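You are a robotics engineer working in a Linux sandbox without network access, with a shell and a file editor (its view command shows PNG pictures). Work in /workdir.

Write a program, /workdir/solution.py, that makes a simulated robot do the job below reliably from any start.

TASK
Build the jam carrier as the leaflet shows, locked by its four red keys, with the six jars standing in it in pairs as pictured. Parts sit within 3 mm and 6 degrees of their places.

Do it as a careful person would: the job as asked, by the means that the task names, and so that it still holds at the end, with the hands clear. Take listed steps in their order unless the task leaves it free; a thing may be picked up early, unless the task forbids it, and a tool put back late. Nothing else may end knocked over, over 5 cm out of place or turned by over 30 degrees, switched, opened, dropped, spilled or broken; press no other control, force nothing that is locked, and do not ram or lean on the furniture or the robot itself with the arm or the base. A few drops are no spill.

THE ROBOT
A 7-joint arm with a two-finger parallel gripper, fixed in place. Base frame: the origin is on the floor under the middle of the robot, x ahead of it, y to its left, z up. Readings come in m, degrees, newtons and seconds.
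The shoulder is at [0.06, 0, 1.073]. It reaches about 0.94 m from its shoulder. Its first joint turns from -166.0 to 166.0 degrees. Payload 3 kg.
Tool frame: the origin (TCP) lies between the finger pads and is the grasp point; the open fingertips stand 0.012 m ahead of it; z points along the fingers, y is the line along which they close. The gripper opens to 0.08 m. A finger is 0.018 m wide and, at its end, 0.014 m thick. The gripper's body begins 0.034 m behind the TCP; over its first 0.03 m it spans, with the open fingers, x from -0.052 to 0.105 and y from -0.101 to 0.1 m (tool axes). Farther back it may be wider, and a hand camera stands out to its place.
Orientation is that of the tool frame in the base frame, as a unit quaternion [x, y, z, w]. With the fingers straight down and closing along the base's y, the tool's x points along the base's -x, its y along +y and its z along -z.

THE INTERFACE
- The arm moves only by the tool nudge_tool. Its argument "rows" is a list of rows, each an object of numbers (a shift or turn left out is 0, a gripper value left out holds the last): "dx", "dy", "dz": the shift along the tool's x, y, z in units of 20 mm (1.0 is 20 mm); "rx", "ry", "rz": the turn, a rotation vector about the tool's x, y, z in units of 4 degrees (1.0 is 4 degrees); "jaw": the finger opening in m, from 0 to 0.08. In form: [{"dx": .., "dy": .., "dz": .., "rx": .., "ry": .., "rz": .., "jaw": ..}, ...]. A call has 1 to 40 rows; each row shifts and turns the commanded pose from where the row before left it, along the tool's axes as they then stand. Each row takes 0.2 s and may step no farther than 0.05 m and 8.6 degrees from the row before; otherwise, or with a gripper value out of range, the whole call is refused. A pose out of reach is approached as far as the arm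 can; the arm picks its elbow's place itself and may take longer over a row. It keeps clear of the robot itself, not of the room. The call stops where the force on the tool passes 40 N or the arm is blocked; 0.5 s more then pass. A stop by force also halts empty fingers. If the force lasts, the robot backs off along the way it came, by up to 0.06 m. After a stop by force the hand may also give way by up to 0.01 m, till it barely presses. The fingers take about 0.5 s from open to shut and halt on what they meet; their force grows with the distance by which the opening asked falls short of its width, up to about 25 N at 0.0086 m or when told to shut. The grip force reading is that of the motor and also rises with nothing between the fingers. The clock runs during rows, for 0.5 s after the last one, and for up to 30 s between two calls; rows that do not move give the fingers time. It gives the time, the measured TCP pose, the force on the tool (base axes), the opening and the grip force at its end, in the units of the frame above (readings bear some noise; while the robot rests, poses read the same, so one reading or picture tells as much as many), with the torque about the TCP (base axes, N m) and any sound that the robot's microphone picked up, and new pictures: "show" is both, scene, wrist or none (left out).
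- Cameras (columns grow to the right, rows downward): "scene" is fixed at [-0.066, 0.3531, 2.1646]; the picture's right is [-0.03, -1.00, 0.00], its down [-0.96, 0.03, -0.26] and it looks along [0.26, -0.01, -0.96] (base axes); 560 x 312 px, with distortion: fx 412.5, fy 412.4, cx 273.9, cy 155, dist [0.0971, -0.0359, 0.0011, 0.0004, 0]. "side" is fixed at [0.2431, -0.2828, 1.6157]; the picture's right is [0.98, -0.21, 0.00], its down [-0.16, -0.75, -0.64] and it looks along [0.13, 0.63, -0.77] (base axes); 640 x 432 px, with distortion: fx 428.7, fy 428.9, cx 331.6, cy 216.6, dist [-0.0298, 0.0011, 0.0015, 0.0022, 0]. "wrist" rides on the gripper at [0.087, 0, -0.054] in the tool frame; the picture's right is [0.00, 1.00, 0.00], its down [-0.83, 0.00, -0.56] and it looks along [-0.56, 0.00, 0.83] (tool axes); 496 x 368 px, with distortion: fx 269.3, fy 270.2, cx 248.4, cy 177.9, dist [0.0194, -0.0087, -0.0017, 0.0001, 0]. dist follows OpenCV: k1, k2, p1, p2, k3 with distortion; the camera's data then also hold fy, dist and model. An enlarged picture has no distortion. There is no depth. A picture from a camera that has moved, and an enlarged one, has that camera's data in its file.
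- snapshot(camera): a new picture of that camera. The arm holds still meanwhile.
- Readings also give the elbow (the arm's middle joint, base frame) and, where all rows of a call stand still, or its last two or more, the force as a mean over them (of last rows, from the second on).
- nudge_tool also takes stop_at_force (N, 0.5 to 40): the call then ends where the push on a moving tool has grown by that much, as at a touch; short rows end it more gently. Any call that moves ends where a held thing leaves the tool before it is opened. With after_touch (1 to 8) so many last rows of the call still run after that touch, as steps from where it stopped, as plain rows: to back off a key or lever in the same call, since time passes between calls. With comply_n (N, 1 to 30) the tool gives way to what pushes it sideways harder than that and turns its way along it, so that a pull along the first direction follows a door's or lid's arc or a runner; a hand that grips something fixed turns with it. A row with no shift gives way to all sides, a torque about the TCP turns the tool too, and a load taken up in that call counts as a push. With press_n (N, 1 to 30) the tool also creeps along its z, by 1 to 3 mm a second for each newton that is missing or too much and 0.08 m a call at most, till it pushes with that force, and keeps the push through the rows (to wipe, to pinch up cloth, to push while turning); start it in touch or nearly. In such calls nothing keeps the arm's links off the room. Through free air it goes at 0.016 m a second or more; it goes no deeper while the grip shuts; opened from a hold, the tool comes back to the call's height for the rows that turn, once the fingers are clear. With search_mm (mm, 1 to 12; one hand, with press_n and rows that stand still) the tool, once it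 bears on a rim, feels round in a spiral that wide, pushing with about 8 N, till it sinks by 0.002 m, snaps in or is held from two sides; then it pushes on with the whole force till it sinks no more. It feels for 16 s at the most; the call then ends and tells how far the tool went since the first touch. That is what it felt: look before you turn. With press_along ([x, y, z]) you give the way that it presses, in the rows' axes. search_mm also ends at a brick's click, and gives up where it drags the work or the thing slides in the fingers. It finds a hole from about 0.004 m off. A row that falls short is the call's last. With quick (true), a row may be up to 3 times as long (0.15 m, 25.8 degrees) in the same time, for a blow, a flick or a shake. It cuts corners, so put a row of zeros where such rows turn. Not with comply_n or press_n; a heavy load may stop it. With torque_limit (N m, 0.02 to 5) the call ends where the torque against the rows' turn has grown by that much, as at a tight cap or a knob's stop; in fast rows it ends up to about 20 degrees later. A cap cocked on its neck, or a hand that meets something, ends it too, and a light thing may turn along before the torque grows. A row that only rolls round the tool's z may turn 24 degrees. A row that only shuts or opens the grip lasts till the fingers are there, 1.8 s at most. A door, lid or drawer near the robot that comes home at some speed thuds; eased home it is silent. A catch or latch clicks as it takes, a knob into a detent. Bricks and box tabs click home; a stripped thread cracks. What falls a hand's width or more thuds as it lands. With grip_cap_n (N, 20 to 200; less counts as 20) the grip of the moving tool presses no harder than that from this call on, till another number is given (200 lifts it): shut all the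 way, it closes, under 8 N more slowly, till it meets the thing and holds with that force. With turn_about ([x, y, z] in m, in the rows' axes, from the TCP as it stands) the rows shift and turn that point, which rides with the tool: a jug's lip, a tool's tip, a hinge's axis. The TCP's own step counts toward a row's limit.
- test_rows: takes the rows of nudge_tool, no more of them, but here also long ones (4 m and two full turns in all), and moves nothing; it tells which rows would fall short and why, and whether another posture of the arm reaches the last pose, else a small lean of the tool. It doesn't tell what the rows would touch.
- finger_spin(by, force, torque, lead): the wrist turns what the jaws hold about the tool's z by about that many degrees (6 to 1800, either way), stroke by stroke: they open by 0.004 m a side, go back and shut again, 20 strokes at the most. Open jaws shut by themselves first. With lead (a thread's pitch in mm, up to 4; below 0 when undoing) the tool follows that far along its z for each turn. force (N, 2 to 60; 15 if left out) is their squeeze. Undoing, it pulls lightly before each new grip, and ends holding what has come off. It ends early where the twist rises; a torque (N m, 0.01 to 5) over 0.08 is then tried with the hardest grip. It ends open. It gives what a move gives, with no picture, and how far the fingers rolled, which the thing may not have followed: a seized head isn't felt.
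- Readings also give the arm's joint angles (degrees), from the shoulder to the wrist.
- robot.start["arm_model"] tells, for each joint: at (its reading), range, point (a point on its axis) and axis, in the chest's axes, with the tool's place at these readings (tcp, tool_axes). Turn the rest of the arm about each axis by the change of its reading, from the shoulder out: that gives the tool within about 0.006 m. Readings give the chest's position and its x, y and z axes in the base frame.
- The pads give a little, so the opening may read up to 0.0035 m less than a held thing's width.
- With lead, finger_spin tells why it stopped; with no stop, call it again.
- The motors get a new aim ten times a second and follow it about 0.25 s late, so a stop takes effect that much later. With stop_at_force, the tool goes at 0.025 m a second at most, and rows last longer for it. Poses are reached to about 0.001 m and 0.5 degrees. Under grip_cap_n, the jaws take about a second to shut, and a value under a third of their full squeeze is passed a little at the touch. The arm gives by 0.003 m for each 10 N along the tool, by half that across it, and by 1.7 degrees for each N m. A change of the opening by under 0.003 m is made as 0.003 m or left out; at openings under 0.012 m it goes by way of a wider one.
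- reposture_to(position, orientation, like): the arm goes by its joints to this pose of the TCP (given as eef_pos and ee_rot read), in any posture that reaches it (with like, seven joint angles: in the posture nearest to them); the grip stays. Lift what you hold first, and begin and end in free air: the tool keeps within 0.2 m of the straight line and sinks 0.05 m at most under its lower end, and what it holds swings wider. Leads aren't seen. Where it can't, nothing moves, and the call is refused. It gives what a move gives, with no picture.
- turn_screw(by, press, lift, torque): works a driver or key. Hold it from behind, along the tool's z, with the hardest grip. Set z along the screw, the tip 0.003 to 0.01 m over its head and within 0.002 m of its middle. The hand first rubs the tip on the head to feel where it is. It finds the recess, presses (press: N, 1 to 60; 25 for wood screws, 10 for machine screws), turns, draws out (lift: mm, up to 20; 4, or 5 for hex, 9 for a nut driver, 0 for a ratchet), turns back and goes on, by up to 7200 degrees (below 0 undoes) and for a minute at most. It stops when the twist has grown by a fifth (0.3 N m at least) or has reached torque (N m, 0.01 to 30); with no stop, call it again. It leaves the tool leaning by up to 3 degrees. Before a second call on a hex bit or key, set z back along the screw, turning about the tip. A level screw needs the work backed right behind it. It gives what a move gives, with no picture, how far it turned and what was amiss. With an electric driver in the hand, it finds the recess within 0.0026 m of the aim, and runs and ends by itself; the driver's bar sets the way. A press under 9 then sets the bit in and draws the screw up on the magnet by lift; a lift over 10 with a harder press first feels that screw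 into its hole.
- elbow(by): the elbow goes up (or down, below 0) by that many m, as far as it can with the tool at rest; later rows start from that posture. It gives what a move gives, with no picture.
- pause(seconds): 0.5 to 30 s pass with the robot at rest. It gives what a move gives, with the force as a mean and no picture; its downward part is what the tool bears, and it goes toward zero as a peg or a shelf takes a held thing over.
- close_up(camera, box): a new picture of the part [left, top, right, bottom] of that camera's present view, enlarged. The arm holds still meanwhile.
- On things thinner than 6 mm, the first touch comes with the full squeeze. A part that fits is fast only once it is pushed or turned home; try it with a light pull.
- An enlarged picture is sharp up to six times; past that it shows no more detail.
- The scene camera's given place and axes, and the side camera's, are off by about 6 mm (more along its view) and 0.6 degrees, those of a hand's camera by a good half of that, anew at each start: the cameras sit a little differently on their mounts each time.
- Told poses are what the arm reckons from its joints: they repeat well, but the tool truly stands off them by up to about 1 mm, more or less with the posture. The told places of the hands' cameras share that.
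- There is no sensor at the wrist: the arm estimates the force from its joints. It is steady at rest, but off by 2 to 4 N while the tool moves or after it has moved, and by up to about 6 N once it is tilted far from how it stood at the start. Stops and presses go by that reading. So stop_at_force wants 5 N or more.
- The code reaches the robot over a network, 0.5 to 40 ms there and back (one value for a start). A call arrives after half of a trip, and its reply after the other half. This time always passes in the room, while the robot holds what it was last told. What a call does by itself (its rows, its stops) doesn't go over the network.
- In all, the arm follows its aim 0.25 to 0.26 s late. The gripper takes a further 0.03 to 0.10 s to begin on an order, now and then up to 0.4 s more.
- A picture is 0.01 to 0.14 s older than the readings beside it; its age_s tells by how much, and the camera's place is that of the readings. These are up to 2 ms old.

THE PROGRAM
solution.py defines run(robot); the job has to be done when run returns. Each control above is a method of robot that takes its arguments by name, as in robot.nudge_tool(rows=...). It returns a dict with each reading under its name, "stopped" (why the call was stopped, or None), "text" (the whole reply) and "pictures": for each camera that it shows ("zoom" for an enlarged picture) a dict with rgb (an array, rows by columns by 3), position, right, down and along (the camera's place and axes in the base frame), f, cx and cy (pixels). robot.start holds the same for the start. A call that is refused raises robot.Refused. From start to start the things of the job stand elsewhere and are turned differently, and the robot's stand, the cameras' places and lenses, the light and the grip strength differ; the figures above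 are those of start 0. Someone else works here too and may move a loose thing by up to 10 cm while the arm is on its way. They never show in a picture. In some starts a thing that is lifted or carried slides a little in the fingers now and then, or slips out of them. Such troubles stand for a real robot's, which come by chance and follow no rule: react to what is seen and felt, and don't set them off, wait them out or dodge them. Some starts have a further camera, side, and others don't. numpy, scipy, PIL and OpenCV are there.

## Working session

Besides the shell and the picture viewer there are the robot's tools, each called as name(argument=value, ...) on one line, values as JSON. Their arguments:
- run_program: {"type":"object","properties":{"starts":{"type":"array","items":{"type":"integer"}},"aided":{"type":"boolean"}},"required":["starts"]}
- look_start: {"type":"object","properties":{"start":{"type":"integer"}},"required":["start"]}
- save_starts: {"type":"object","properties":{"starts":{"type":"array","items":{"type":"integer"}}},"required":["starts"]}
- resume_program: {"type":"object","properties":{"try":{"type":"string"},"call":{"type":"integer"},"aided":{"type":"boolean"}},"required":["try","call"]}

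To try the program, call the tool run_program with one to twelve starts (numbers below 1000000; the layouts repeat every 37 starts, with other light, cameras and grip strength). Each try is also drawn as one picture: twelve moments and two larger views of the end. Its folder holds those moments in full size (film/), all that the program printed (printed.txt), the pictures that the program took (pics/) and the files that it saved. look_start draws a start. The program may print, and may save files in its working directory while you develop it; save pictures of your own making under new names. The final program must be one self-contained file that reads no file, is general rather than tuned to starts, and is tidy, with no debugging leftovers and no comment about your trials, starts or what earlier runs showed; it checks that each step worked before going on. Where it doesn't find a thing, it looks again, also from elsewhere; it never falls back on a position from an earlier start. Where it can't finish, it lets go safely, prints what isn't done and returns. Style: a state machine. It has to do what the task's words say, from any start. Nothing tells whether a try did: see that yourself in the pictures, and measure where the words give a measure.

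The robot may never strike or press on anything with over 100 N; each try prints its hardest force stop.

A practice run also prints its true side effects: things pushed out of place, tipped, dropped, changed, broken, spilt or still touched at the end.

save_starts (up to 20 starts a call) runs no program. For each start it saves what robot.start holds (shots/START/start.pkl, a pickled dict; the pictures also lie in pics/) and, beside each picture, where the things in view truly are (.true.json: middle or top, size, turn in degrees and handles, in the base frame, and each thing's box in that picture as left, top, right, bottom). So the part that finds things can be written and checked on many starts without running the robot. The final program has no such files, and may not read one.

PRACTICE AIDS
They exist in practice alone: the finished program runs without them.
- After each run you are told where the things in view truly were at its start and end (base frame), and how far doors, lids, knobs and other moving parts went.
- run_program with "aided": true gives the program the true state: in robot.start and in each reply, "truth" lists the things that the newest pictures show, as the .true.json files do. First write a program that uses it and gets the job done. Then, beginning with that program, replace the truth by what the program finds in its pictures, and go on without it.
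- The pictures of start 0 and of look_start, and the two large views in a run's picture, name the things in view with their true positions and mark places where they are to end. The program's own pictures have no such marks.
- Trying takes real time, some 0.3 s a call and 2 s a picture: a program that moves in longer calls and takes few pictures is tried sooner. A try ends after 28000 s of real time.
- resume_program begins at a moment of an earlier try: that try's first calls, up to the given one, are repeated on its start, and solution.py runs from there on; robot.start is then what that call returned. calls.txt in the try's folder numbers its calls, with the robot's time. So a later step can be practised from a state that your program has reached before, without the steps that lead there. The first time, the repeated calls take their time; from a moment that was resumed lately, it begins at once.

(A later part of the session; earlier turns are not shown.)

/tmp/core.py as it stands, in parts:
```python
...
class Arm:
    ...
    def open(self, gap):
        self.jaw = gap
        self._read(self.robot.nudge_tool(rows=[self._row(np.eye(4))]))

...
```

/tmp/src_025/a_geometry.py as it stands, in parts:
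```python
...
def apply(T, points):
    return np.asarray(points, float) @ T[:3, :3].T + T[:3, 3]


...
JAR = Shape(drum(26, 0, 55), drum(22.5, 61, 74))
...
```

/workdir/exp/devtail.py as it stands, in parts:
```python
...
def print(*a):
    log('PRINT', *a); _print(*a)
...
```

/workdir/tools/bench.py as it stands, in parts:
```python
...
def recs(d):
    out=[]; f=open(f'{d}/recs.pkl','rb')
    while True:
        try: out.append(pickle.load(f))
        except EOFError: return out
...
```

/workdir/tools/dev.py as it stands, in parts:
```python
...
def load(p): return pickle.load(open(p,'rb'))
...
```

```bash
cd /workdir && sed -n 381,740p src/f_job.py
```

```text
        move, slot, floor = self.move, self.move.slot, self.world.floor
        rack, depth = slot.rack, slot.rack.shape.high[2] - 8
        in_rack, pictures = inv(rack.pose) @ leant(slot, -1) @ move.entry, []
        for up in (45, depth + 10):
            self.put(inv(floor.pose) @ rack.pose @ in_rack, up, speed=2 * up)
            pictures.append(self.arm.picture())
            self.see_held(pictures[-1])
            pictures[-1].in_front.append((move.thing.shape, move.thing.pose))
            fit = self.sight(rack, pictures, 1.5)
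            if fit.support > 0.4:
                rack.pose = fit.pose
        move.entry = leant(slot) @ rack.pose @ in_rack
        place, across = inv(floor.pose) @ rack.pose @ in_rack, rack.pose[:3, 1] @ floor.pose[:3, :3]
        self.wiggle(shifted(place, (depth + 2) * Z), shifted(place, (depth - 4.5) * Z), [1.2 * across, 2.4 * across], 12)
        self.push(place)
        self.see_held(self.arm.picture())
        self.expect(place, 6, move.thing.shape.corners[apply(in_rack, move.thing.shape.corners)[:, 2] < 12])
        self.go(leant(slot, 0.7) @ shifted(self.arm.tool, 0.5 * Z), speed=15, free=False)
        return self.release

    def slide_on(self):
        """Stands an end on the table before the tenon and takes it anew as it stands."""
        arm, move = self.arm, self.move
        self.observe(apply(move.seat, END.corners), apply(move.entry, END.corners))
        self.put(move.entry, 5, speed=60)
        self.put(move.entry, -1, speed=10, free=False)
        arm.open(move.width + 5)
        self.go(arm.tool)
        arm.open(0)
        return self.slide_home

    def slide_home(self):
        """Slides an end over the table onto the tenon."""
        arm, move, floor = self.arm, self.move, self.world.floor
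        outward = unit(move.entry[:3, 3] - move.seat[:3, 3])
        near = apply(move.seat, END.corners[END.corners[:, 2] < 30]), apply(move.entry, END.corners)
        standing = self.in_carrier()
        self.held = inv(arm.tool) @ floor.pose @ shift(*standing[:2, 3]) @ spin(Z, heading(standing[:3, 0]))
        height = arm.tool[2, 3] - 0.3

        def slide(out, **how):
            now = self.in_carrier()
            goal = shift(*(move.seat[:3, 3] + out * outward)) @ spin(Z, heading(move.seat[:3, 0]) - heading(now[:3, 0]))
            tool = floor.pose @ goal @ shift(*-now[:2, 3]) @ inv(floor.pose) @ arm.tool
            arm.move(shifted(tool, (height - tool[2, 3]) * Z), free=False, speed=20, **how)

        self.observe(*near)
        slide(40)
        for out, within in ((24, 6), (-4, 3.5)):
            slide(out, feel=8)
            self.observe(*near, slack=(5, 1.5))
            self.expect(shifted(move.seat, max(out, 0) * outward), within, [(-24, 0, 18), (24, 0, 18)])
        return self.release

    def drop_key(self):
        """Slides a key down the end's face into the tenon; pushing it against that face also closes the joint."""
        seat = self.move.seat
        outward = unit(seat[:3, 3] * (1, 1, 0))
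        hole = apply(seat, box(-20, 20, -28, 28, 10, 20).corners)
        tipped = pose(None, seat[:3, 3]) @ spin(np.cross(Z, outward), 2) @ pose(seat[:3, :3])
        for up in (45, 27):
            self.put(shifted(tipped, 4 * outward), up, speed=2 * up)
            self.observe(hole, slack=(0.3, 1.5))
        flush = shifted(tipped, -3 * outward)
        self.put(flush, 22.5, speed=12, free=False)
        self.wiggle(shifted(flush, 21 * Z), shifted(flush, 16.5 * Z - 1.5 * outward), [1.2 * Y], 6)
        self.push(shifted(seat, 4 * Z - 4.5 * outward))
        self.expect(shifted(seat, 4 * Z - 4.5 * outward), 3)
        return self.release

    def lower_in(self, narrows):
        """Lowers the held part to its entry, wiggling it through each narrow: the height, and the ways to swing."""
        move = self.move
        seat = apply(move.seat, move.thing.shape.corners)
        self.observe(seat)
        self.put(move.seat, narrows[0][0] + 12, speed=70)
        self.observe(seat)
        for height, swings in narrows:
            self.wiggle(shifted(move.seat, (height + 1) * Z), shifted(move.seat, (height - 4.5) * Z), swings, 4 + 2 * len(swings))
        self.push(move.entry)
        self.observe(seat, slack=(0.4, 0.4))
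        self.expect(move.entry, 4)
        return self.release

    def hang_side(self):
        self.observe(apply(self.move.seat, SIDE.corners))
        self.put(self.move.seat, 55, speed=100)
        return self.lower_in([(23, [1.2 * X, 1.1 * Y])])

    def set_divider(self):
        return self.lower_in([(6, [1.1 * Y, 1.1 * X])])

    def cross_divider(self):
        return self.lower_in([(46, [1.3 * Y]), (18, [1.1 * X])])

    def stand_jar(self):
        seat = self.move.seat
        cell = apply(seat, box(-45, 45, -45, 45, 0, 46).corners)
        self.observe(cell)
        self.put(seat, 56, speed=80)
        self.observe(cell)
        self.push(seat, speed=25)
        self.expect(seat, 4)
        return self.release

    def thread_bar(self):
        """Feeds the bar through the first end until it lies balanced there."""
        move = self.move
        hole = apply(move.seat, box(-8, 8, -25, 25, -15, 31).corners)
        for up in (25, 0):
            self.put(move.entry, up, speed=80)
            self.observe(hole)
        self.wiggle(move.seat @ shift(-134), move.seat @ shift(-125), [1.5 * Z], 10)
        self.push(move.seat @ shift(-110))
        self.observe(hole, slack=(4, 1.5))
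        self.expect(move.seat @ shift(-110), 5)
        self.push(move.seat @ shift(2), speed=25)
        self.expect(move.seat @ shift(2), 4)
        return self.release

    def push_bar(self):
        """Feeds the bar on through the second end, feeling ever wider for the hole, or else takes it back to where it balances."""
        seat = self.move.seat
        self.put(seat @ shift(min((inv(seat) @ self.in_carrier())[0, 3] + 5, -46)), speed=15, free=False)
        for swings in ([2 * Z], [4 * Z], [4 * Z + 1.5 * Y, 4 * Z - 1.5 * Y]):
            self.put(seat @ shift(-46), speed=25, free=False)
            self.observe(apply(seat, box(85, 105, -25, 25, -15, 31).corners), slack=(3, 1.5))
            self.wiggle(seat @ shift(-39), seat @ shift(-28), swings, 12)
            self.push(seat @ shift(3.5))
            if self.miss(seat @ shift(3.5)) < 4:
                return self.rock_bar(self.holding(seat), seat[:3, 0])
        self.put(seat @ shift(-93), speed=25, free=False)
        raise Trouble('the bar does not go through', self.move.thing)

    def centre_bar(self):
        off = apply(self.move.thing.seat, BAR.middle)[0]
        return self.rock_bar(shifted(self.arm.aim, -off * self.world.floor.pose[:3, 0]), np.sign(off) * X)

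    def rock_bar(self, tool, side):
        """Brings the bar to rest from one side with a few strokes to and fro, which leave both ends upright."""
        for swing in (-2, 1.3, 0):
            self.go(shifted(tool, swing * self.world.floor.pose[:3, :3] @ side), speed=10, free=False)
        return self.release

    def pin_bar(self):
        """Sets a key into the bar's hole and draws the bar to the middle with it."""
        world, seat, bar = self.world, self.move.seat, self.world.bar
        hole = apply(seat, box(-22, 22, -25, 25, 4, 35).corners)
        for up in (48, 28):
            self.put(shifted(seat, 5 * unit(seat[:3, 3] * (1, 1, 0))), up, speed=2 * up)
            picture = self.observe(hole, slack=(0.3, 1))
            fit = Fit(BAR, bar.pose, [picture], (1.2, 0.5, 1.5, 0.3, 0.1, 0.2), None, world.bodies(bar), HANDLE_BAR.colour)
            bar.pose, bar.seat = fit.pose, inv(world.floor.pose) @ fit.pose
        goal = pose(seat[:3, :3], min(apply(bar.seat, [(-108.5, 0, -4), (108.5, 0, -4)]),
                                      key=lambda point: np.linalg.norm(point - seat[:3, 3])))
        self.wiggle(shifted(goal, 21 * Z), shifted(goal, 14.5 * Z), [1.2 * Y, 1.3 * X], 12)
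        self.push(shifted(goal, 11 * Z))
        self.expect(shifted(goal, 11 * Z), 3)
        self.push(shifted(seat, 3 * Z))
        self.expect(shifted(seat, 3 * Z), 2.5)
        return self.release

    # ------------------------------------------------------------ states: checking and mending

    def let_go(self, room=5):
        arm, thing = self.arm, self.move.thing
        self.world.note(thing, arm.tool @ self.held)
        self.held = None
        arm.open(self.move.width + min(room, self.move.hold.room))

    def release(self):
        self.let_go(5 if self.move.step else 10)
        return self.withdraw

    def withdraw(self):
        arm = self.arm
        if self.move.hold.drop.back:
            self.go(arm.aim @ shift(0, 0, -self.move.hold.drop.back), speed=20)
        self.go(shifted(arm.aim, 25 * Z), speed=40)
        self.last_look = arm.picture(np.vstack([self.move.thing.corners + 20 * d for d in AROUND]))
        self.go(shifted(arm.aim, (HOVER - 25) * Z - arm.aim[:3, 2] * (8, 8, 0)))
        return self.verify

    def verify(self):
        """Looks whether the thing has stayed where it was put."""
        world, move, thing = self.world, self.move, self.move.thing
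        if move.step is None and thing is not world.floor:
            thing.pose = move.entry
            if thing.stance:
                self.study(thing)
            fit = self.sight(thing, [self.last_look], 1 if thing.stance else 3)
            if fit.support < 0.35:
                raise Trouble(f'the {thing.kind.name} has not stayed where it was put', thing)
            thing.pose = fit.pose
            return self.choose
        self.may_drag = False
        if move.step:
            world.note(thing, world.floor.pose @ move.seat)
        pictures = self.look_round(thing.middle, 300, thing=thing)
        self.see_carrier(pictures + [self.last_look], (6, 3), but=[CARRIER_END])
        if move.step and thing is not world.bar:
            fit = self.measure(thing, move.seat, pictures + [self.last_look] * (thing.kind is not CARRIER_END or not pictures))
            thing.pose = fit.pose
            if not self.seated(thing, move.seat, fit, move.step.within):
                raise Trouble(f'the {thing.kind.name} is not in its place', thing if fit.support < 0.35 else None)
            self.count_in(move)
        if world.bar.seat is not None and not self.see_bar(pictures):
            raise Trouble('the bar is not in its place', world.bar)
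        self.troubles.clear()
        self.watch(pictures)
        return self.choose

    def count_in(self, move):
        """Notes that a step is done."""
        move.thing.seat = move.seat
        self.world.place_carrier(self.world.floor.pose)
        self.steps.remove(move.step)
        self.troubles, self.tries = [], 0

    def measure(self, thing, seat, pictures):
        """Fits a part at or above its seat."""
        fits = []
        for up, loose in ((0, 1.5), (0, 5), (15, 7)):
            if not fits or fits[-1].support < 0.55:
                turn = min(np.degrees(loose / thing.shape.radius), 1.5 * loose)
                fits.append(Fit(thing.kind.sight, self.world.floor.pose @ shifted(seat, up * Z), pictures,
                                (loose, loose, loose, turn, turn, 0.01 if thing.kind in JARS else turn), None,
                                self.world.bodies(thing), thing.kind.colour))
        return max(fits, key=lambda f: f.support - 0.1 * fits.index(f))

    def seated(self, thing, seat, fit, within, least=0.35):
        middle = shift(*thing.shape.middle)
        off = six_of(inv(self.world.floor.pose @ seat @ middle) @ fit.pose @ middle)
        return fit.support > least and np.hypot(*off[:2]) < within and -5 < off[2] < 3 and np.linalg.norm(off[3:]) < 2 * within

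    def inspect(self):
        """Looks at the finished carrier from both sides and tells what is amiss."""
        world = self.world
        middle = apply(world.floor.pose, (0, 0, 80))
        ahead = heading(middle - self.arm.kinematics.shoulder)
        pictures = []
        for side in (-125, -55, 55, 125):
            turn = heading(world.floor.pose[:3, 0]) + side - ahead
            pictures += self.look_at(middle, 340, (turn, turn - 15, turn + 15), (50, 62, 74, 86))
        self.see_carrier(pictures, (4, 3), but=[CARRIER_END])
        if self.see_bar(pictures) and self.due():
            return self.choose
        for thing in world.built():
            fit = self.measure(thing, thing.seat, pictures)
            if fit.seen > 30 and not self.seated(thing, thing.seat, fit, 5, 0.25):
                print(f'The {thing.kind.name} does not look as if it is in its place.')
        return None

    def back_off(self):
        """Draws the hand out of where it is, with the part if it still has it."""
        arm, move = self.arm, self.move
        if self.carried and arm.gap < move.width / 2:
            self.lost.append(self.carried)
            self.let_go()
        elif self.carried and move.method in SLIDES:
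            self.let_go()
        elif self.carried and move.step:
            back = (move.entry[:3, 3] - move.seat[:3, 3]) * (1, 1, 0)
            way = (move.entry[:3, 3] - self.in_carrier()[:3, 3]) @ unit(back)
            if 0 < way < np.linalg.norm(back) + 10 and arm.tool[2, 3] < self.holding(move.entry)[2, 3] + 10:
                arm.move(shifted(arm.tool, way * self.world.floor.pose[:3, :3] @ unit(back)), speed=25, free=False)
        elif not self.carried and move and arm.jaw == 0:
            arm.open(max(arm.gap + 6, move.width + move.hold.room))
        if move and not self.carried and move.hold.pick.back and apart(arm.tool, move.thing.pose @ move.hold.pose)[0] < 30:
            arm.move(arm.tool @ shift(0, 0, -move.hold.pick.back), speed=25, free=False)
        rise = np.clip(self.world.table + 230 - arm.tool[2, 3], 30, HOVER)
        arm.move(shifted(arm.tool, 25 * Z), speed=30, free=False)
        arm.move(shifted(arm.tool, (rise - 25) * Z - arm.tool[:3, 2] * (8, 8, 0)), speed=100)

    def recover(self):
        if self.troubles[-1].lost:
            self.lost.append(self.troubles[-1].lost)
        if self.move and self.move.method == 'pin_bar' and self.carried and self.arm.gap > 8:
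            self.lost.append(self.world.bar)
        self.back_off()
        return self.resume

    def resume(self):
        """Takes up the job again where it can; a part that keeps giving trouble is put down to be taken anew."""
        if self.world.outline is None:
            return self.survey
        outdated = self.carried and self.move.step and self.move.step is not self.due()
        if outdated or self.carried and (len(self.troubles) % 3 == 0 or len(self.troubles) >= PATIENCE):
            return self.put_away
        if self.lost:
            return self.search
        self.see_carrier(self.look_round(self.world.floor.middle, 340), (8, 5))
        return self.carry if self.carried else self.choose

    def put_away(self):
        move = self.planner.park(self.carried, [Hold(0, inv(self.held), self.move.width, self.move.hold.room)])
        if move is None:
            raise Trouble(f'there is no place to put the {self.carried.kind.name} down')
        self.move = move
        return self.bring

    def search(self):
        """Looks for a thing that has been moved or has fallen: first near where it was, then all over the table."""
        world, move, thing = self.world, self.move, self.lost[0]
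        place = np.r_[thing.middle[:2], world.table]
        distance = 400 - 45 * (len(self.troubles) % 3)
        pictures = self.look_round(place, distance, elevations=(58, 72)) + self.look_at(place, distance, (0, 30, -30), (80,))
        self.lost = [t for t in self.lost if t is not thing]
        if thing is world.bar and thing.seat is not None and self.see_bar(pictures):
            return self.resume
        if move and move.step in self.steps and move.thing is thing:
            fit = self.measure(thing, move.seat, pictures)
            if fit.support > 0.55 and fit.seen > 20 and self.seated(thing, move.seat, fit, move.step.within):
                self.count_in(move)
                return self.resume
        kind, known = thing.kind, world.known(*world.built()) if thing is world.floor else world.known(thing)
        if thing is world.floor and all(side.seat is not None for side in world.of(CARRIER_SIDE)):
            kind = LOADED_CARRIER
        T = recognise(kind, pictures, known, place, 200, fallen=True) if pictures else None
        if T is None:
            middle, more = self.look_over_table()
            T = recognise(kind, pictures + more, known, middle, 650, fallen=True)
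        if T is None:
            raise Trouble(f'the {thing.kind.name} is not to be found', thing)
        if thing is world.floor:
            world.place_carrier(min((T @ turn for turn in BOTH_WAYS), key=lambda found: apart(found, thing.pose)[1]))
            self.may_drag = world.built() == [thing]
        else:
            thing.pose, thing.seat = T, None
            self.study(thing)
            world.note(thing, thing.pose)
        self.watch(pictures)
        return self.resume

    def give_up(self):
        """Sets down what is in the hand, lifts the hand and tells what is left to do."""
        arm = self.arm
        if self.carried:
            arm.move(shifted(arm.tool, (self.world.table - arm.tool[2, 3]) * Z), speed=25, feel=8, free=False)
            self.let_go(10)
        self.back_off()
        left = [step.kind.name for step in self.steps]
        if len(left) > 2 or self.due() in (THREAD_BAR, PUSH_BAR, CENTRE_BAR):
            left.append(HANDLE_BAR.name)
        print(f'Stopped because {self.troubles[-1]}. Not done:', ', '.join(left) or 'the last look')
        return None


def run(robot):
    job = Job(robot)
    job.run(job.survey)
```

```bash
cd /workdir && cat tools/show.py tools/st.py; grep -n -E "TROUBLE|FOUND|INJECT|RESULT" runs/028_start12/log.txt | tail -30 | cut -c1-220; ls runs/028_start12 | grep state | tail
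```

```text
"""show.py RUNDIR n1 n2 ... : pictures with the last fits drawn (cyan) ; suffix r = raw"""
import sys; sys.path.insert(0,'/workdir/tools')
from dev import *
def getpic(d,n):
    r=load(f'{d}/p{n:03d}.pkl'); p=Picture(dict(rgb=r['rgb'],f=r['f'][0],fy=r['f'][1],cx=r['c'][0],cy=r['c'][1]),r['tool'],inv(r['tool'])@r['camera'],fingers(r['tool'],r['gap']),r['grey'])
    p.rgb=r['rgb'].astype(np.float32); p.truth=r.get('truth'); p.gap=r['gap']; return p
def getfits(d):
    out=[]; f=open(f'{d}/fits.pkl','rb')
    while True:
        try: x=pickle.load(f)
        except EOFError: return out
        x['shape']=getattr(core,x['shape']) if isinstance(x['shape'],str) else Group([(getattr(core,n),T) for n,T in x['shape']])
        x['others']=[(getattr(core,n),T) for n,T in x['others']]; out.append(x)
if __name__=='__main__':
    ims=[];labs=[]; cols=3; sc=1
    for a in sys.argv[1:]:
        if a.startswith('runs'): d=a; F=getfits(d) if os.path.exists(d+'/fits.pkl') else []; continue
        if a.startswith('c'): cols=int(a[1:]); continue
        if a.startswith('x'): sc=float(a[1:]); continue
        n=int(a.rstrip('r')); p=getpic(d,n); im=cv2.resize(p.rgb.astype(np.uint8),None,fx=sc,fy=sc,interpolation=cv2.INTER_CUBIC)
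        for x in F if not a.endswith('r') else ():
            if n in x['pics'] and (n==x['pics'][-1] or x['who'] in('measure','see_carrier','check')):
                e=Edges(p,x['shape'],x['pose'],x['others'],spacing=5.0)
                for q in e.pixels: cv2.circle(im,tuple(((q+0.5)*sc*16-8).astype(int)),11,(0,255,255) if x['who']=='see_carrier' else (255,0,255) if x['colour']!='red' else (255,255,0),-1,cv2.LINE_AA,4)
        ims.append(im[::-1,::-1].copy()); labs.append(f'{d[5:]} {n}')
    mont(ims,'/workdir/pics/m.png',min(cols,len(ims)),labels=labs)
"""offline: job from a saved state"""
import sys; sys.path.insert(0,'/workdir/tools')
from show import *
KN={v.name:v for v in list(vars(core).values())+JARS if isinstance(v,Kind)}
def state(path):
    d=load(path); w=World(d['table']); w.outline=d['outline']
    for n,T,seat in d['things']:
        t=Thing(KN[n],T); t.seat=seat; w.things.append(t)
    w.floor=(w.of(CARRIER_FLOOR) or [None])[0]
    kin=Kinematics(d['start']); steps=leaflet_steps()
    return d,w,kin,Planner(w,kin),[steps[k] for k in (d['left'] if 'v2' in d else [k-2*(k>16) for k in d['left'] if k not in (15,16)])]
516:RESULT quince jar True [0.5 0.2 0.1 0.1 0.3 -0.] sup 0.90 n 198
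540:RESULT damson jar True [-1.2 0.9 0. 1.2 -0.3 0.] sup 0.70 n 114
554:INJECT damson jar lowest 146 in carrier [-30. 59. 183.2] gap 0.0
555:TROUBLE let go on purpose call 690 pic 212
560:RESULT damson jar True [-1. 3. 0.4 0.9 -0.7 -0.] sup 0.74 n 100
576:INJECT tomato jar lowest 184 in carrier [-47. -13.9 220.6] gap 0.0
577:TROUBLE let go on purpose call 720 pic 221
584:FOUND tomato jar [222, 223] (array([665.1, 420.5, 766.1]), 'up', array([-1., -0., -0.]))
585:FOUND tomato jar [224, 225] (array([656.4, 417.5, 783.4]), 'up', array([0.2, -0.7, -0.7]))
590:TROUBLE the tomato jar is not where it was call 742 pic 229
594:FOUND tomato jar [230, 231] (array([656.8, 417.4, 782.7]), 'up', array([-0.5, -0.5, -0.7]))
595:FOUND tomato jar [232, 233] (array([656.9, 417.9, 782.7]), 'up', array([0.1, 0.7, -0.7]))
599:TROUBLE the tomato jar is not where it was call 760 pic 236
603:FOUND tomato jar [237, 238] (array([658. , 418.8, 779.4]), 'up', array([-0.3, 0.7, -0.7]))
604:FOUND tomato jar [239, 240] (array([656.2, 417.3, 783.9]), 'up', array([0.3, 0.6, -0.7]))
609:TROUBLE the tomato jar is not where it was call 779 pic 244
613:FOUND tomato jar [245, 246] (array([657.7, 418.4, 779.8]), 'up', array([-0.6, -0.5, -0.7]))
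614:FOUND tomato jar [247, 248] (array([655.7, 417. , 784.5]), 'up', array([0.2, 0.6, -0.7]))
619:TROUBLE the tomato jar is not where it was call 798 pic 252
623:FOUND tomato jar [253, 254] (array([657.5, 418.6, 780.1]), 'up', array([-0.7, -0.2, -0.7]))
624:FOUND tomato jar [255, 256] (array([656.3, 416.9, 783.3]), 'up', array([-0.7, 0.1, -0.7]))
629:TROUBLE the tomato jar is not where it was call 817 pic 260
633:FOUND tomato jar [261, 262] (array([657.9, 418.8, 779.]), 'up', array([-0.7, -0.3, -0.7]))
634:FOUND tomato jar [263, 264] (array([657.4, 418.6, 781.1]), 'up', array([0.1, -0.7, -0.7]))
638:TROUBLE the tomato jar is not where it was call 835 pic 267
642:FOUND tomato jar [268, 269] (array([662.7, 427.8, 765.8]), 'up', array([-1., 0., 0.]))
643:FOUND tomato jar [270, 271] (array([655.8, 416.9, 784.7]), 'up', array([-0.2, -0.7, -0.7]))
648:TROUBLE the tomato jar is not where it was call 854 pic 275
652:FOUND tomato jar [276, 277] (array([657.2, 418.6, 779.9]), 'up', array([0.7, -0.2, -0.7]))
653:FOUND tomato jar [278, 279] (array([657.2, 418.1, 782.3]), 'up', array([-0.1, 0.7, -0.7]))
state_0706.pkl
state_0738.pkl
state_0757.pkl
state_0775.pkl
state_0794.pkl
state_0813.pkl
state_0832.pkl
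state_0850.pkl
state_0869.pkl
state_end.pkl
```

```bash
cd /workdir && cat exp/devtail.py
```

```text
# ================================================================ development only
import resource, pickle, base64, sys, time, traceback, zlib
from PIL import Image as _Image
np.set_printoptions(precision=1, suppress=True, linewidth=220)
_LOG = []
_D = dict(calls=0, pics=0, last=None, clock=0)
def log(*a):
    with open('log.txt', 'a') as f: f.write(' '.join(' '.join(str(x) for x in a).split(' ') if a[0] == 'PRINT' else ' '.join(str(x) for x in a).split()).replace('[ ', '[').replace(' ]', ']') + '\n')
_print = print
def print(*a):
    log('PRINT', *a); _print(*a)
class _Robot:
    def __init__(s, r): s.r = r; s.start = r.start; s.Refused = r.Refused
    def __getattr__(s, n):
        f = getattr(s.r, n)
        def g(**k):
            _D['calls'] += 1
            try: r = f(**k)
            except s.Refused as e: log('   REFUSED', n, str(e)[:300], k.get('like')); raise
            r = r; _D['last'] = r; _D['clock'] = r.get('clock') or _D['clock']
            if r.get('stopped'): log('   STOP', n, r['stopped'], '|', r['text'][:300].replace('\n', ' '))
            snd = [l for l in r['text'].split('\n') if 'sound' in l.lower() or 'hear' in l.lower()]
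            if snd: log('   SOUND', snd)
            return r
        return g
_NAMES = {id(v): k for k, v in list(globals().items()) if isinstance(v, Shape)}
_pic = Arm.picture
def _picture(self, *a, **k):
    p = _pic(self, *a, **k); _D['pics'] += 1; p.n = _D['pics']; p.drawn = []
    pickle.dump(dict(rgb=p.rgb.clip(0, 255).round().astype(np.uint8), f=p.f, c=p.c, tool=p.tool, camera=p.camera, gap=self.gap, grey=self.grey, truth=_D['last'].get('truth')), open('p%03d.pkl' % p.n, 'wb'))
    return p
Arm.picture = _picture
_fit = Fit.__init__
def _fit_init(self, shape, guess, pictures, slack, *a, **k):
    _fit(self, shape, guess, pictures, slack, *a, **k)
    who = sys._getframe(1).f_code.co_name
    if who not in ('fit', 'calibrate'):
        log('   fit', who, _NAMES.get(id(shape), 'group'), [getattr(p, 'n', 0) for p in pictures], 'six', self.six, 'sup %.2f n %d' % (self.support, self.seen))
        with open('fits.pkl', 'ab') as f:
            pickle.dump(dict(who=who, shape=_NAMES.get(id(shape)) or [(_NAMES[id(s)], T) for s, T in shape.bodies], guess=guess, pose=self.pose, slack=slack, frame=self.frame, colour=self.colour,
                             pics=[getattr(p, 'n', 0) for p in pictures], others=[(_NAMES[id(s)], T) for s, T in self.others]), f)
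Fit.__init__ = _fit_init
_mv = Arm.move
def _move(self, *poses, **k):
    ok = _mv(self, *poses, **k)
    if poses and (not ok or not k.get('free', True) or k.get('feel')):
        d = (self.tool[:3, 3] - poses[-1][:3, 3]); job = _D['job']
        R = job.world.floor.pose[:3, :3] if job.world.floor else np.eye(3)
        extra = ''
        if job.held is not None and job.move.step: extra = 'part-seat %s' % six_of(shift(*-job.move.seat[:3,3]) @ job.in_carrier() @ inv(pose(job.move.seat[:3,:3])))
        log('   move', sys._getframe(1).f_code.co_name, ok, 'err', d @ R, 'ang %.2f' % apart(self.tool, poses[-1])[1], 'F', self.force @ R, 'gap %.1f' % self.gap, extra)
    return ok
Arm.move = _move
_open = Arm.open
def _open2(self, gap):
    _open(self, gap)
    if gap == 0: log('   closed %.1f' % self.gap, 'F', self.force)
Arm.open = _open2
_sb = Job.see_bar
def _sb2(self, pictures):
    ok = _sb(self, pictures); b = self.world.bar
    log('   RESULT bar', ok, None if b.seat is None else apply(b.seat, BAR.middle)); return ok
Job.see_bar = _sb2
_seated = Job.seated
def _seated2(self, thing, seat, fit, *a):
    ok = _seated(self, thing, seat, fit, *a)
    M = shift(*apply(seat, thing.shape.middle))
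    log('   RESULT', thing.kind.name, ok, six_of(inv(M) @ inv(self.world.floor.pose) @ fit.pose @ inv(seat) @ M), 'sup %.2f n %d' % (fit.support, fit.seen))
    return ok
Job.seated = _seated2
_tinit = Trouble.__init__
def _tinit2(self, m, lost=None): _tinit(self, m, lost); log('   TROUBLE', m[:150], 'call', _D['calls'], 'pic', _D['pics'])
Trouble.__init__ = _tinit2
_expect = Job.expect
def _expect2(self, T, within, points=None):
    P = self.move.thing.shape.corners if points is None else points
    log('   expect %.1f of %.1f' % (np.linalg.norm(apply(self.in_carrier(), P) - apply(T, P), axis=1).max(), within), six_of(shift(*-T[:3,3]) @ self.in_carrier() @ inv(pose(T[:3,:3])))); return _expect(self, T, within, points)
_rec = recognise
def recognise(kind, pictures, known, middle, radius, fallen=False, hints=()):
    T = _rec(kind, pictures, known, middle, radius, fallen, hints)
    if fallen:
        log('   FOUND', kind.name, [p.n for p in pictures], None if T is None else (apply(T, kind.shape.middle), 'up', T[2, :3].round(2)))
        with open('recs.pkl', 'ab') as f: pickle.dump(dict(kind=kind.name, pics=[p.n for p in pictures], known=[(_NAMES[id(s)], P, c) for s, P, c in known], middle=middle, radius=radius, T=T, hints=hints), f)
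    return T
Job.expect = _expect2
def _dump(job):
    kinds = {v.name: v for v in list(globals().values()) + JARS if isinstance(v, Kind)}
    w = job.world
    return dict(v2=1, table=w.table, outline=w.outline, things=[(t.kind.name, t.pose, t.seat) for t in w.things], mount=job.arm.mount, grey=job.arm.grey, aim=job.arm.aim, jaw=job.arm.jaw,
                left=[job._all.index(s) for s in job.steps], may_drag=job.may_drag, calls=_D['calls'], pics=_D['pics'], start={k: v for k, v in _D['start'].items() if k in ('arm_model', 'chest axes', 'chest position')},
                cams={n: {k: (v if k != 'rgb' else v.shape) for k, v in c.items()} for n, c in _D['start']['pictures'].items()})
def _load(robot, d):
    kinds = {v.name: v for v in list(globals().values()) + JARS if isinstance(v, Kind)}
    robot.start = dict(robot.start, **d['start'])
    robot.start['pictures'] = {n: dict(c, rgb=np.zeros(c['rgb'], np.uint8)) for n, c in d['cams'].items()}
    job = Job(robot); w = job.world; w.table, w.outline = d['table'], d['outline']
    for n, T, seat in d['things']:
        t = Thing(kinds[n], T); t.seat = seat; w.things.append(t)
    w.floor = w.of(CARRIER_FLOOR)[0]
    job.arm.mount, job.arm.grey, job.arm.aim, job.arm.jaw, job.may_drag = d['mount'], d['grey'], d['aim'], d['jaw'], d['may_drag']
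    job._all = list(job.steps); job.steps = [job._all[k] for k in (d['left'] if 'v2' in d else [k - 2 * (k > 16) for k in d['left'] if k not in (15, 16)])]
    _D['calls'], _D['pics'] = d['calls'], d['pics']
    return job
def _wrap(name):
    f = getattr(Job, name)
    def g(self):
        if name == 'choose':
            pickle.dump(_dump(self), open('state_%04d.pkl' % _D['calls'], 'wb'))
            if STOP_LEFT is not None and len(self.steps) <= STOP_LEFT: log('dev stop'); return None
        t = time.process_time(); m = self.move
        log('==', name, (m.thing.kind.name if m and name != 'choose' else 'left %d' % len(self.steps)), 'call', _D['calls'], 't', _D['clock'], 'cpu %.0f' % t, 'mb', resource.getrusage(0).ru_maxrss >> 10, 'q', self.arm.joints.round())
        return f(self)
    g.__name__ = name
    setattr(Job, name, g)
for _n in STATES:
    if hasattr(Job, _n): _wrap(_n)
def run(robot):
    robot = _Robot(robot)
    try:
        if RESUME:
            job = _load(robot, min([pickle.loads(zlib.decompress(base64.b64decode(r))) for r in RESUME], key=lambda d: np.linalg.norm(d['aim'][:3, 3] - 1000 * np.array(robot.start['eef_pos'])))); first = job.choose
        else:
            job = Job(robot); job._all = list(job.steps); first = job.survey
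        _D['job'] = job; _D['start'] = robot.start
        job.run(first)
    except Exception:
        print(traceback.format_exc()[-1200:])
    pickle.dump(_dump(job), open('state_end.pkl', 'wb'))
    _print('steps left', len(job.steps), 'troubles', open('log.txt').read().count('TROUBLE'))
```

```bash
cd /workdir && OMP_NUM_THREADS=1 python tools/show.py runs/028_start12 222r 223r 224r 225r 228 229 c3; grep -n -E "TROUBLE|FOUND|INJECT" runs/028_start17/log.txt | tail -16 | cut -c1-200
```

```text
485:FOUND quince jar [196, 197] (array([703. , 530.4, 766.7]), 'up', array([-1., 0., 0.]))
490:TROUBLE the quince jar is not where it was call 667 pic 201
494:FOUND quince jar [202, 203] (array([705. , 529.1, 765.7]), 'up', array([-1., -0., 0.]))
495:FOUND quince jar [204, 205] (array([703.4, 530.3, 766.2]), 'up', array([-1., -0., 0.]))
500:TROUBLE the quince jar is not where it was call 686 pic 209
504:FOUND quince jar [210, 211] (array([702.2, 530.4, 765.8]), 'up', array([-1., -0., 0.]))
505:FOUND quince jar [212, 213] (array([703.2, 530.5, 765.6]), 'up', array([-1., 0., 0.]))
510:TROUBLE the quince jar is not where it was call 705 pic 217
514:FOUND quince jar [218, 219] (array([702. , 530.7, 765.1]), 'up', array([-1., 0., -0.]))
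515:FOUND quince jar [220, 221] (array([701.6, 531.4, 765.2]), 'up', array([-1., 0., -0.]))
520:TROUBLE the quince jar is not where it was call 724 pic 225
524:FOUND quince jar [226, 227] (array([715.7, 526.3, 765.2]), 'up', array([-1., 0., -0.]))
525:FOUND quince jar [228, 229] (array([703.2, 530.2, 766.1]), 'up', array([-1., -0., 0.]))
530:TROUBLE the quince jar is not where it was call 743 pic 233
534:FOUND quince jar [234, 235] (array([703.1, 530.2, 765.8]), 'up', array([-1., -0., 0.]))
535:FOUND quince jar [236, 237] (array([702.8, 530.5, 766.]), 'up', array([-1., -0., 0.]))
```

View /workdir/pics/m.png

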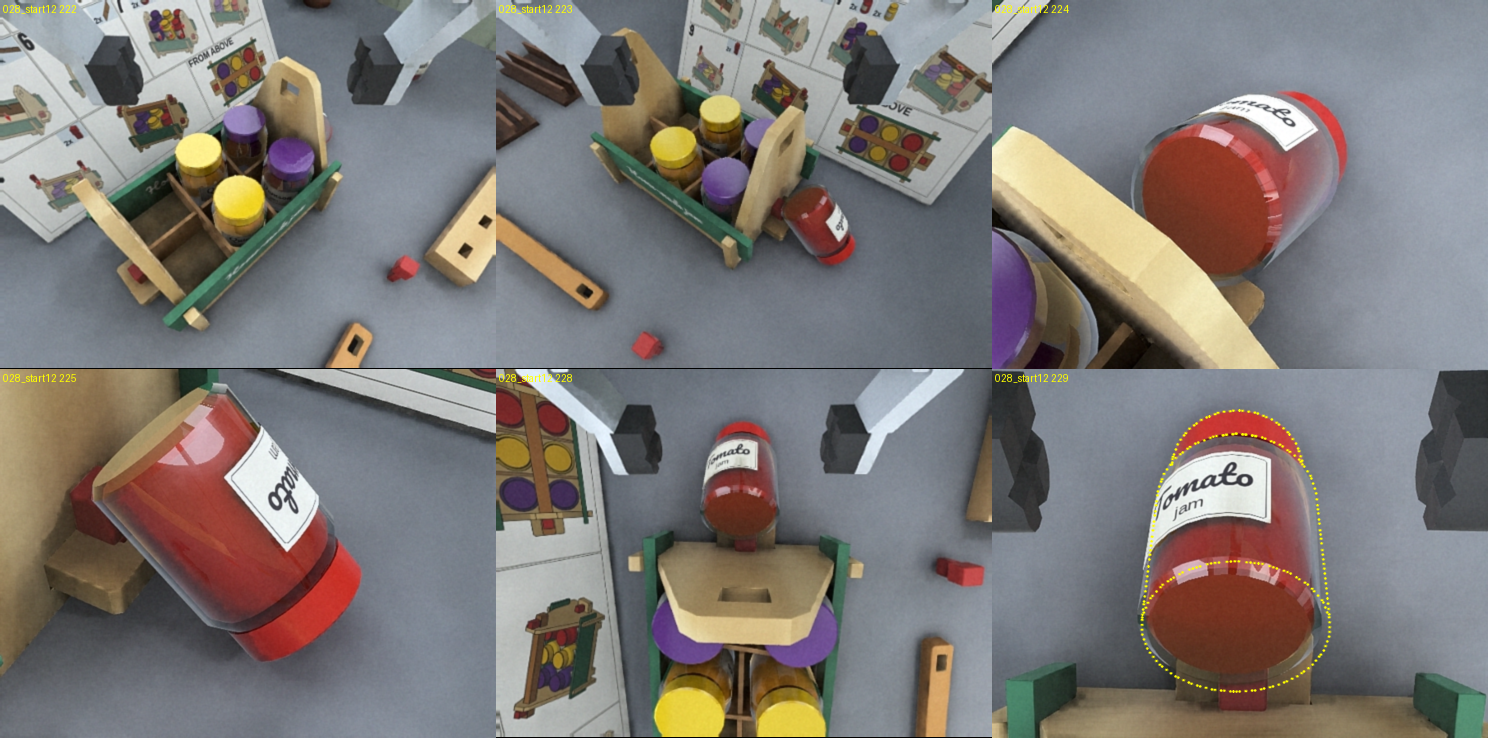

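```bash
cd /workdir && OMP_NUM_THREADS=1 python tools/show.py runs/028_start17 202r 203r 204r 205r 208 209 c3; grep -n "fit sight" runs/028_start17/log.txt | tail -5 | cut -c1-200;  grep -n "fit sight" runs/028_start12/log.txt | tail -5 | cut -c1-200; grep -n -E "^(JAR|LID) " src/a_geometry.py
```

```text
489:fit sight JAR [201] six [0.3 0.1 0.4 0. 0.1 0.2] sup 0.30 n 222
499:fit sight JAR [209] six [-0. -0.3 0.4 0. 0.1 0.2] sup 0.32 n 217
509:fit sight JAR [217] six [0.8 -0.1 0.8 -0. -0. 0.2] sup 0.31 n 223
519:fit sight JAR [225] six [1.2 1.9 0.9 -0. -0.2 -2.6] sup 0.30 n 221
529:fit sight JAR [233] six [0.5 0.2 0.4 -0. -0. 0.] sup 0.31 n 222
589:fit sight JAR [229] six [-0.7 -0.5 -0.6 0. -0.1 -0.5] sup 0.32 n 236
608:fit sight JAR [244] six [-0.2 -0.2 -0.6 -0. -0. -0.2] sup 0.34 n 236
618:fit sight JAR [252] six [-0.8 -2.3 -1.3 0. 0.2 -4.9] sup 0.34 n 231
628:fit sight JAR [260] six [-0.6 -1.4 -1. 0. 0.1 -3.8] sup 0.32 n 233
647:fit sight JAR [275] six [-0.7 -2.2 -1.8 0. -0.1 -4.5] sup 0.33 n 231
264:JAR = Shape(drum(26, 0, 55), drum(22.5, 61, 74))
265:LID = Shape(drum(22.5, 61, 73.4))
```

View /workdir/pics/m.png

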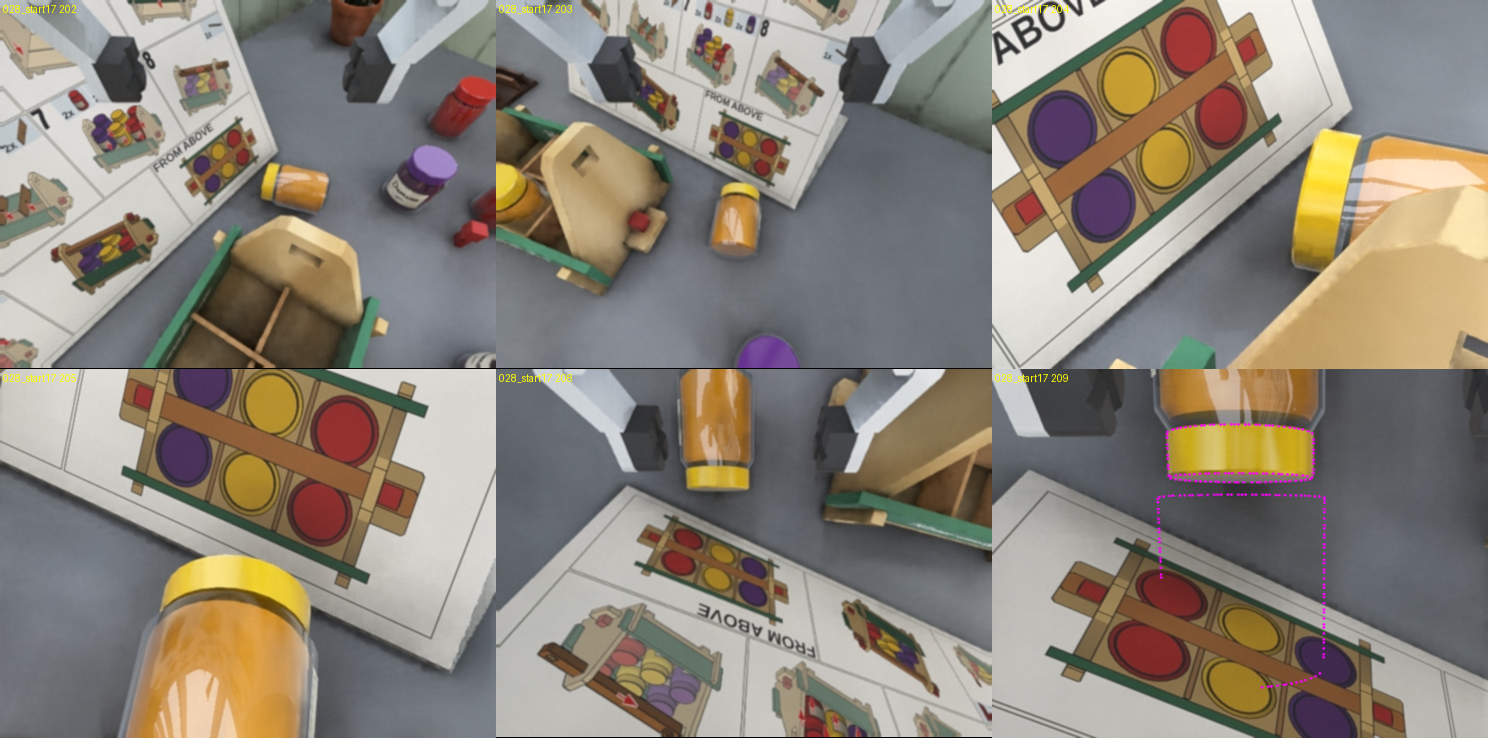

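```bash
cd /workdir && cat tools/bench.py | head -60; cat > /tmp/j1.py <<'E'
import sys; sys.path.insert(0,'/workdir/tools')
from st import *
import glob
for f in sorted(glob.glob('runs/*/recs.pkl')):
    h=open(f,'rb'); out=[]
    while True:
        try: x=pickle.load(h)
        except EOFError: break
        if 'jar' in x['kind'] and (x['T'] is None or x['T'][2,2]<0.95): out.append((x['kind'][:3],x['pics'],None if x['T'] is None else (apply(x['T'],JAR.middle).round().astype(int).tolist(), round(x['T'][2,2],2))))
    if out: print(f[5:-9],len(out),out[:4])
E
OMP_NUM_THREADS=1 python /tmp/j1.py; sed -n 150,289p src/a_geometry.py
```

```text
"""bench.py [filter]: re-runs the recorded searches for fallen things against the known answer"""
import sys; sys.path.insert(0,'/workdir/tools')
from st import *
def recs(d):
    out=[]; f=open(f'{d}/recs.pkl','rb')
    while True:
        try: out.append(pickle.load(f))
        except EOFError: return out
CASES=eval(open('/workdir/exp/cases.txt').read())
def cases(flt=''):
    for d,lo,hi,truth in CASES:
        if flt not in d: continue
        for r in recs('runs/'+d):
            if lo<=r['pics'][0]<=hi and r['radius']<300 and r['kind']==truth[0] : yield d,r,np.array(truth[1:])
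def args(d,r):
    P=[getpic('runs/'+d,n) for n in r['pics']]
    return KN[r['kind']],P,[(getattr(core,n),T,c) for n,T,c in r['known']],r['middle'],r['radius']
if __name__=='__main__':
    good=n=0; T0=time.time()
    for d,r,truth in cases(sys.argv[1] if len(sys.argv)>1 else ''):
        a=args(d,r); t=time.time(); T=core.recognise(*a,fallen=True)
        e=None if T is None else np.linalg.norm(apply(T,a[0].shape.middle)-truth); n+=1; good+=e is not None and e<3.5
        print(d,r['pics'],'R',r['radius'],'off %.0f'%np.linalg.norm((r['middle']-truth)[:2]),'->',None if e is None else round(e,1),'%.1fs'%(time.time()-t),flush=True)
    print(good,'of',n,'%.0fs'%(time.time()-T0))
019_start12 2 [('qui', [139, 140, 141], ([682, 25, 765], np.float64(-0.0))), ('qui', [142, 143], None)]
019_start6 1 [('qui', [135, 136], None)]
022_start10 15 [('tom', [239, 240], ([543, 475, 864], np.float64(0.07))), ('tom', [241, 242], ([530, 489, 765], np.float64(-0.0))), ('tom', [243, 244, 245], ([542, 479, 871], np.float64(-0.14))), ('tom', [246, 247], ([565, 480, 843], np.float64(-0.72)))]
028_start12 16 [('tom', [222, 223], ([665, 421, 766], np.float64(-0.0))), ('tom', [224, 225], ([656, 418, 783], np.float64(-0.72))), ('tom', [230, 231], ([657, 417, 783], np.float64(-0.71))), ('tom', [232, 233], ([657, 418, 783], np.float64(-0.72)))]
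028_start17 16 [('qui', [178, 179], ([712, 531, 776], np.float64(-0.28))), ('qui', [180, 181], ([703, 530, 766], np.float64(0.0))), ('qui', [186, 187], ([703, 530, 765], np.float64(-0.0))), ('qui', [188, 189], ([703, 530, 766], np.float64(0.0)))]
028_start3 1 [('dam', [202, 203], ([573, -177, 838], np.float64(-1.0)))]
028_start6 2 [('tom', [265, 266, 267], ([268, 469, 766], np.float64(-0.0))), ('tom', [268, 269], ([268, 469, 766], np.float64(-0.0)))]
        def spread(length):
            count = max(1, int(round(length / step)))
            return (np.arange(count) + 0.5) / count

        rim = np.vstack([[np.r_[a + share * (b - a), n] for share in spread(np.linalg.norm(b - a))]
                         for a, b, n in zip(self.a, self.b, self.normal)])
        low, size = self.a.min(0), np.ptp(self.a, axis=0)
        face = low + size * np.array(list(itertools.product(*map(spread, size))))
        face = face[self.covers(face)]
        heights = self.low + (self.high - self.low) * spread(self.high - self.low)
        return np.vstack([np.c_[self.lift(rim[:, :2], h), self.lift(rim[:, 2:], 0)] for h in heights]
                         + [np.c_[self.lift(face, h), self.lift(0 * face, s)] for h, s in ((self.low, -1), (self.high, 1))])


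class Shape:
    """A rigid body made of prisms, with points along its edges and over its surface; `bevel` is the edges' radius."""

    def __init__(self, *prisms, step=6.0, bevel=0.0):
        self.prisms = prisms
        self.pitch = step / 6
        self.corners = np.vstack([p.corners for p in prisms])
        self.low, self.high = self.corners.min(0), self.corners.max(0)
        self.middle = (self.low + self.high) / 2
        self.radius = np.linalg.norm(self.high - self.low) / 2
        self.skin, self.normals = np.hsplit(np.vstack([p.skin(step) for p in prisms]), 2)
        rows = []
        for a, b, n, m, smooth in [e for p in prisms for e in p.edges()]:
            count = max(1, int(round(np.linalg.norm(b - a) / self.pitch)))
            points = a + (b - a) * ((np.arange(count) + 0.5) / count)[:, None]
            rows.append(np.c_[points, np.tile(np.r_[unit(b - a), n, m, smooth, bevel], (count, 1))])
        rows = np.vstack(rows)
        free = np.ones(len(rows), bool)
        for p in prisms if len(prisms) > 1 else ():
            for out, back in ((6, 9), (9, 6)):
                q = (rows[:, :3] + 0.3 * rows[:, out:out + 3] - 0.1 * rows[:, back:back + 3])[:, p.axes]
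                free &= ~((q[:, 2] > p.low) & (q[:, 2] < p.high) & p.covers(q[:, :2]))
        self.rim = rows[free]
        self.cloud = np.vstack([p.skin(0.6 * step)[:, :3] for p in prisms] + [self.corners, self.rim[::3, :3]])

    def hides(self, points, eye):
        hidden = np.zeros(len(points), bool)
        ray = unit(points - eye)
        near = np.linalg.norm(np.cross(ray, self.middle - eye), axis=1) < self.radius
        if near.any():
            hidden[near] = np.any([p.hides(points[near], eye) for p in self.prisms], 0)
        return hidden


class Group:
    """Shapes at fixed poses, to be looked at as one."""
    pitch = 1.0

    def __init__(self, bodies):
        self.bodies = bodies
        self.corners = np.vstack([apply(T, shape.corners) for shape, T in bodies])
        self.middle = (self.corners.min(0) + self.corners.max(0)) / 2
        self.radius = np.linalg.norm(np.ptp(self.corners, axis=0)) / 2
        self.rim = np.vstack([np.c_[apply(T, shape.rim[:, :3]), shape.rim[:, 3:12] @ np.kron(np.eye(3), T[:3, :3].T),
                                    shape.rim[:, 12:]] for shape, T in bodies])

    def hides(self, points, eye):
        return hidden_by(self.bodies, points, eye)


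def hidden_by(bodies, points, eye):
    hidden = np.zeros(len(points), bool)
    for shape, T in bodies:
        back = inv(T)
        hidden |= shape.hides(apply(back, points), apply(back, eye))
    return hidden


def rectangle(u0, u1, v0, v1):
    return [(u0, v0), (u1, v0), (u1, v1), (u0, v1)]


def box(x0, x1, y0, y1, z0, z1):
    return Prism('xyz', (z0, z1), rectangle(x0, x1, y0, y1))


def drum(radius, z0, z1):
    return Prism('xyz', (z0, z1), [radius * level(a)[:2] for a in range(0, 360, 15)], round_=True)


def mirrored(half):
    """An outline from its half on the positive side of the first axis."""
    return half + [(-u, v) for u, v in half[::-1]]


def fourfold(quarter):
    return mirrored([(u, -v) for u, v in quarter] + quarter[::-1])


def slot(middle, half, mouth, depth):
    """A slot with chamfers in an outline that runs along the first axis; depth is signed."""
    chamfer = np.sign(depth) * 2
    return [(middle - half - 2, mouth), (middle - half, mouth + chamfer), (middle - half, mouth + depth),
            (middle + half, mouth + depth), (middle + half, mouth + chamfer), (middle + half + 2, mouth)]


KEY_HOLES = [rectangle(100, 117, -4.5, 4.5), rectangle(-117, -100, -4.5, 4.5)]
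FLOOR_OUTLINE = fourfold([(90, 68), (90, 24), (124, 24), (127, 21)])
FLOOR = Shape(Prism('xyz', (12, 24), FLOOR_OUTLINE, rectangle(-90, 90, -2.5, 2.5), *KEY_HOLES))
END_OUTLINE = mirrored([(78, 0), (78, 70), (70.5, 70), (68.5, 68), (68.5, 45.5), (59.5, 45.5), (59.5, 65.5),
                        (23.5, 152), (15.5, 159)])
END = Shape(Prism('xzy', (-5, 5), END_OUTLINE, rectangle(-24.5, 24.5, 11.5, 24.5), rectangle(-10.5, 10.5, 127.5, 144.5)))
RACKED_ENDS = Shape(*[Prism('xzy', (y - 5, y + 5), [(u, max(v + 8, 28)) for u, v in END_OUTLINE]) for y in (-25, 25)])
SIDE = Shape(Prism('xzy', (-4, 4), mirrored(slot(95.25, 5.75, 0, 22.5) + [(113, 0), (113, 46)])))
RACKED_SIDES = Shape(box(-113, 113, 16, 24, 22, 54), box(-113, 113, 56, 64, 22, 54))
HUNG_SIDES = Shape(box(-113, 113, -68, -60, 24, 70), box(-113, 113, 60, 68, 24, 70))
LONG = Shape(Prism('xzy', (-2, 2), mirrored([(87, 0), (89, 2), (89, 42)] + slot(30.4, 2.5, 42, -18.25)[::-1])))
SHORT = Shape(Prism('xzy', (-2, 2), slot(0, 2.5, 0, 18.25) + [(59, 0), (59, 36), (-59, 36), (-59, 0)]))
BAR = Shape(Prism('xyz', (0, 16), fourfold([(124, 10), (127, 7)]), *KEY_HOLES), bevel=1.2)
KEY = Shape(Prism('yzx', (-8, 8), mirrored([(4, 0), (4, 20), (8, 20), (8, 38)])), step=4.0, bevel=2.0)
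JAR = Shape(drum(26, 0, 55), drum(22.5, 61, 74))
LID = Shape(drum(22.5, 61, 73.4))


def rack(length, width, top, rows):
    rails = [[(y + s * (half + 6), 8), (y + s * (half + 6), top), (y + s * half, top), (y + s * half, 8)][::-s]
             for y, half in rows for s in (-1, 1)]
    return Shape(Prism('yzx', (-length, length), [(width, 8), (width, 0), (-width, 0), (-width, 8)] + sum(rails, [])))


END_RACK = rack(84, 46, 28, [(-25, 5.5), (25, 5.5)])
SIDE_RACK = rack(130, 82, 22, [(-60, 2.5), (-20, 2.5), (20, 4.5), (60, 4.5)])
RACK_PLATE = Shape(box(-130, 130, -82, 82, 0, 15), step=12.0)
BLOCK_HOLES = (-75, -25, 25, 75)
BLOCK = Shape(Prism('xyz', (0, 24), rectangle(-100, 100, -22, 22),
                    *[rectangle(x - 8.5, x + 8.5, -4.5, 4.5) for x in BLOCK_HOLES]))
LEAFLET = Shape(Prism('yzx', (-210, 210), [(0, 3), (149, 260), (152, 258), (3, 1)]), step=12.0)
FINGER = Shape(Prism('yzx', (-9.5, 9.5), [(-0.5, 10), (14.5, 10), (15, -6), (27, -22), (27, -36), (14, -36), (14, -22),
                                          (6, -7), (-0.5, -7)]))
PADS = Shape(box(-9, 9, 40, 49.35, -5.6, 9.25), box(-9, 9, -49.35, -40, -5.6, 9.25), step=3.0)
PADS.rim = PADS.rim[(np.abs(PADS.rim[:, 1]) > 42) & (np.abs(PADS.rim[:, 3]) < 0.5)
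                    & ~((np.abs(PADS.rim[:, 4]) > 0.9) & (PADS.rim[:, 0] > 8) & (PADS.rim[:, 2] < 0))]


def fingers(tool, gap):
    return [(FINGER, tool @ spin(Z, a) @ shift(0, gap / 2, 0)) for a in (0, 180)]
```

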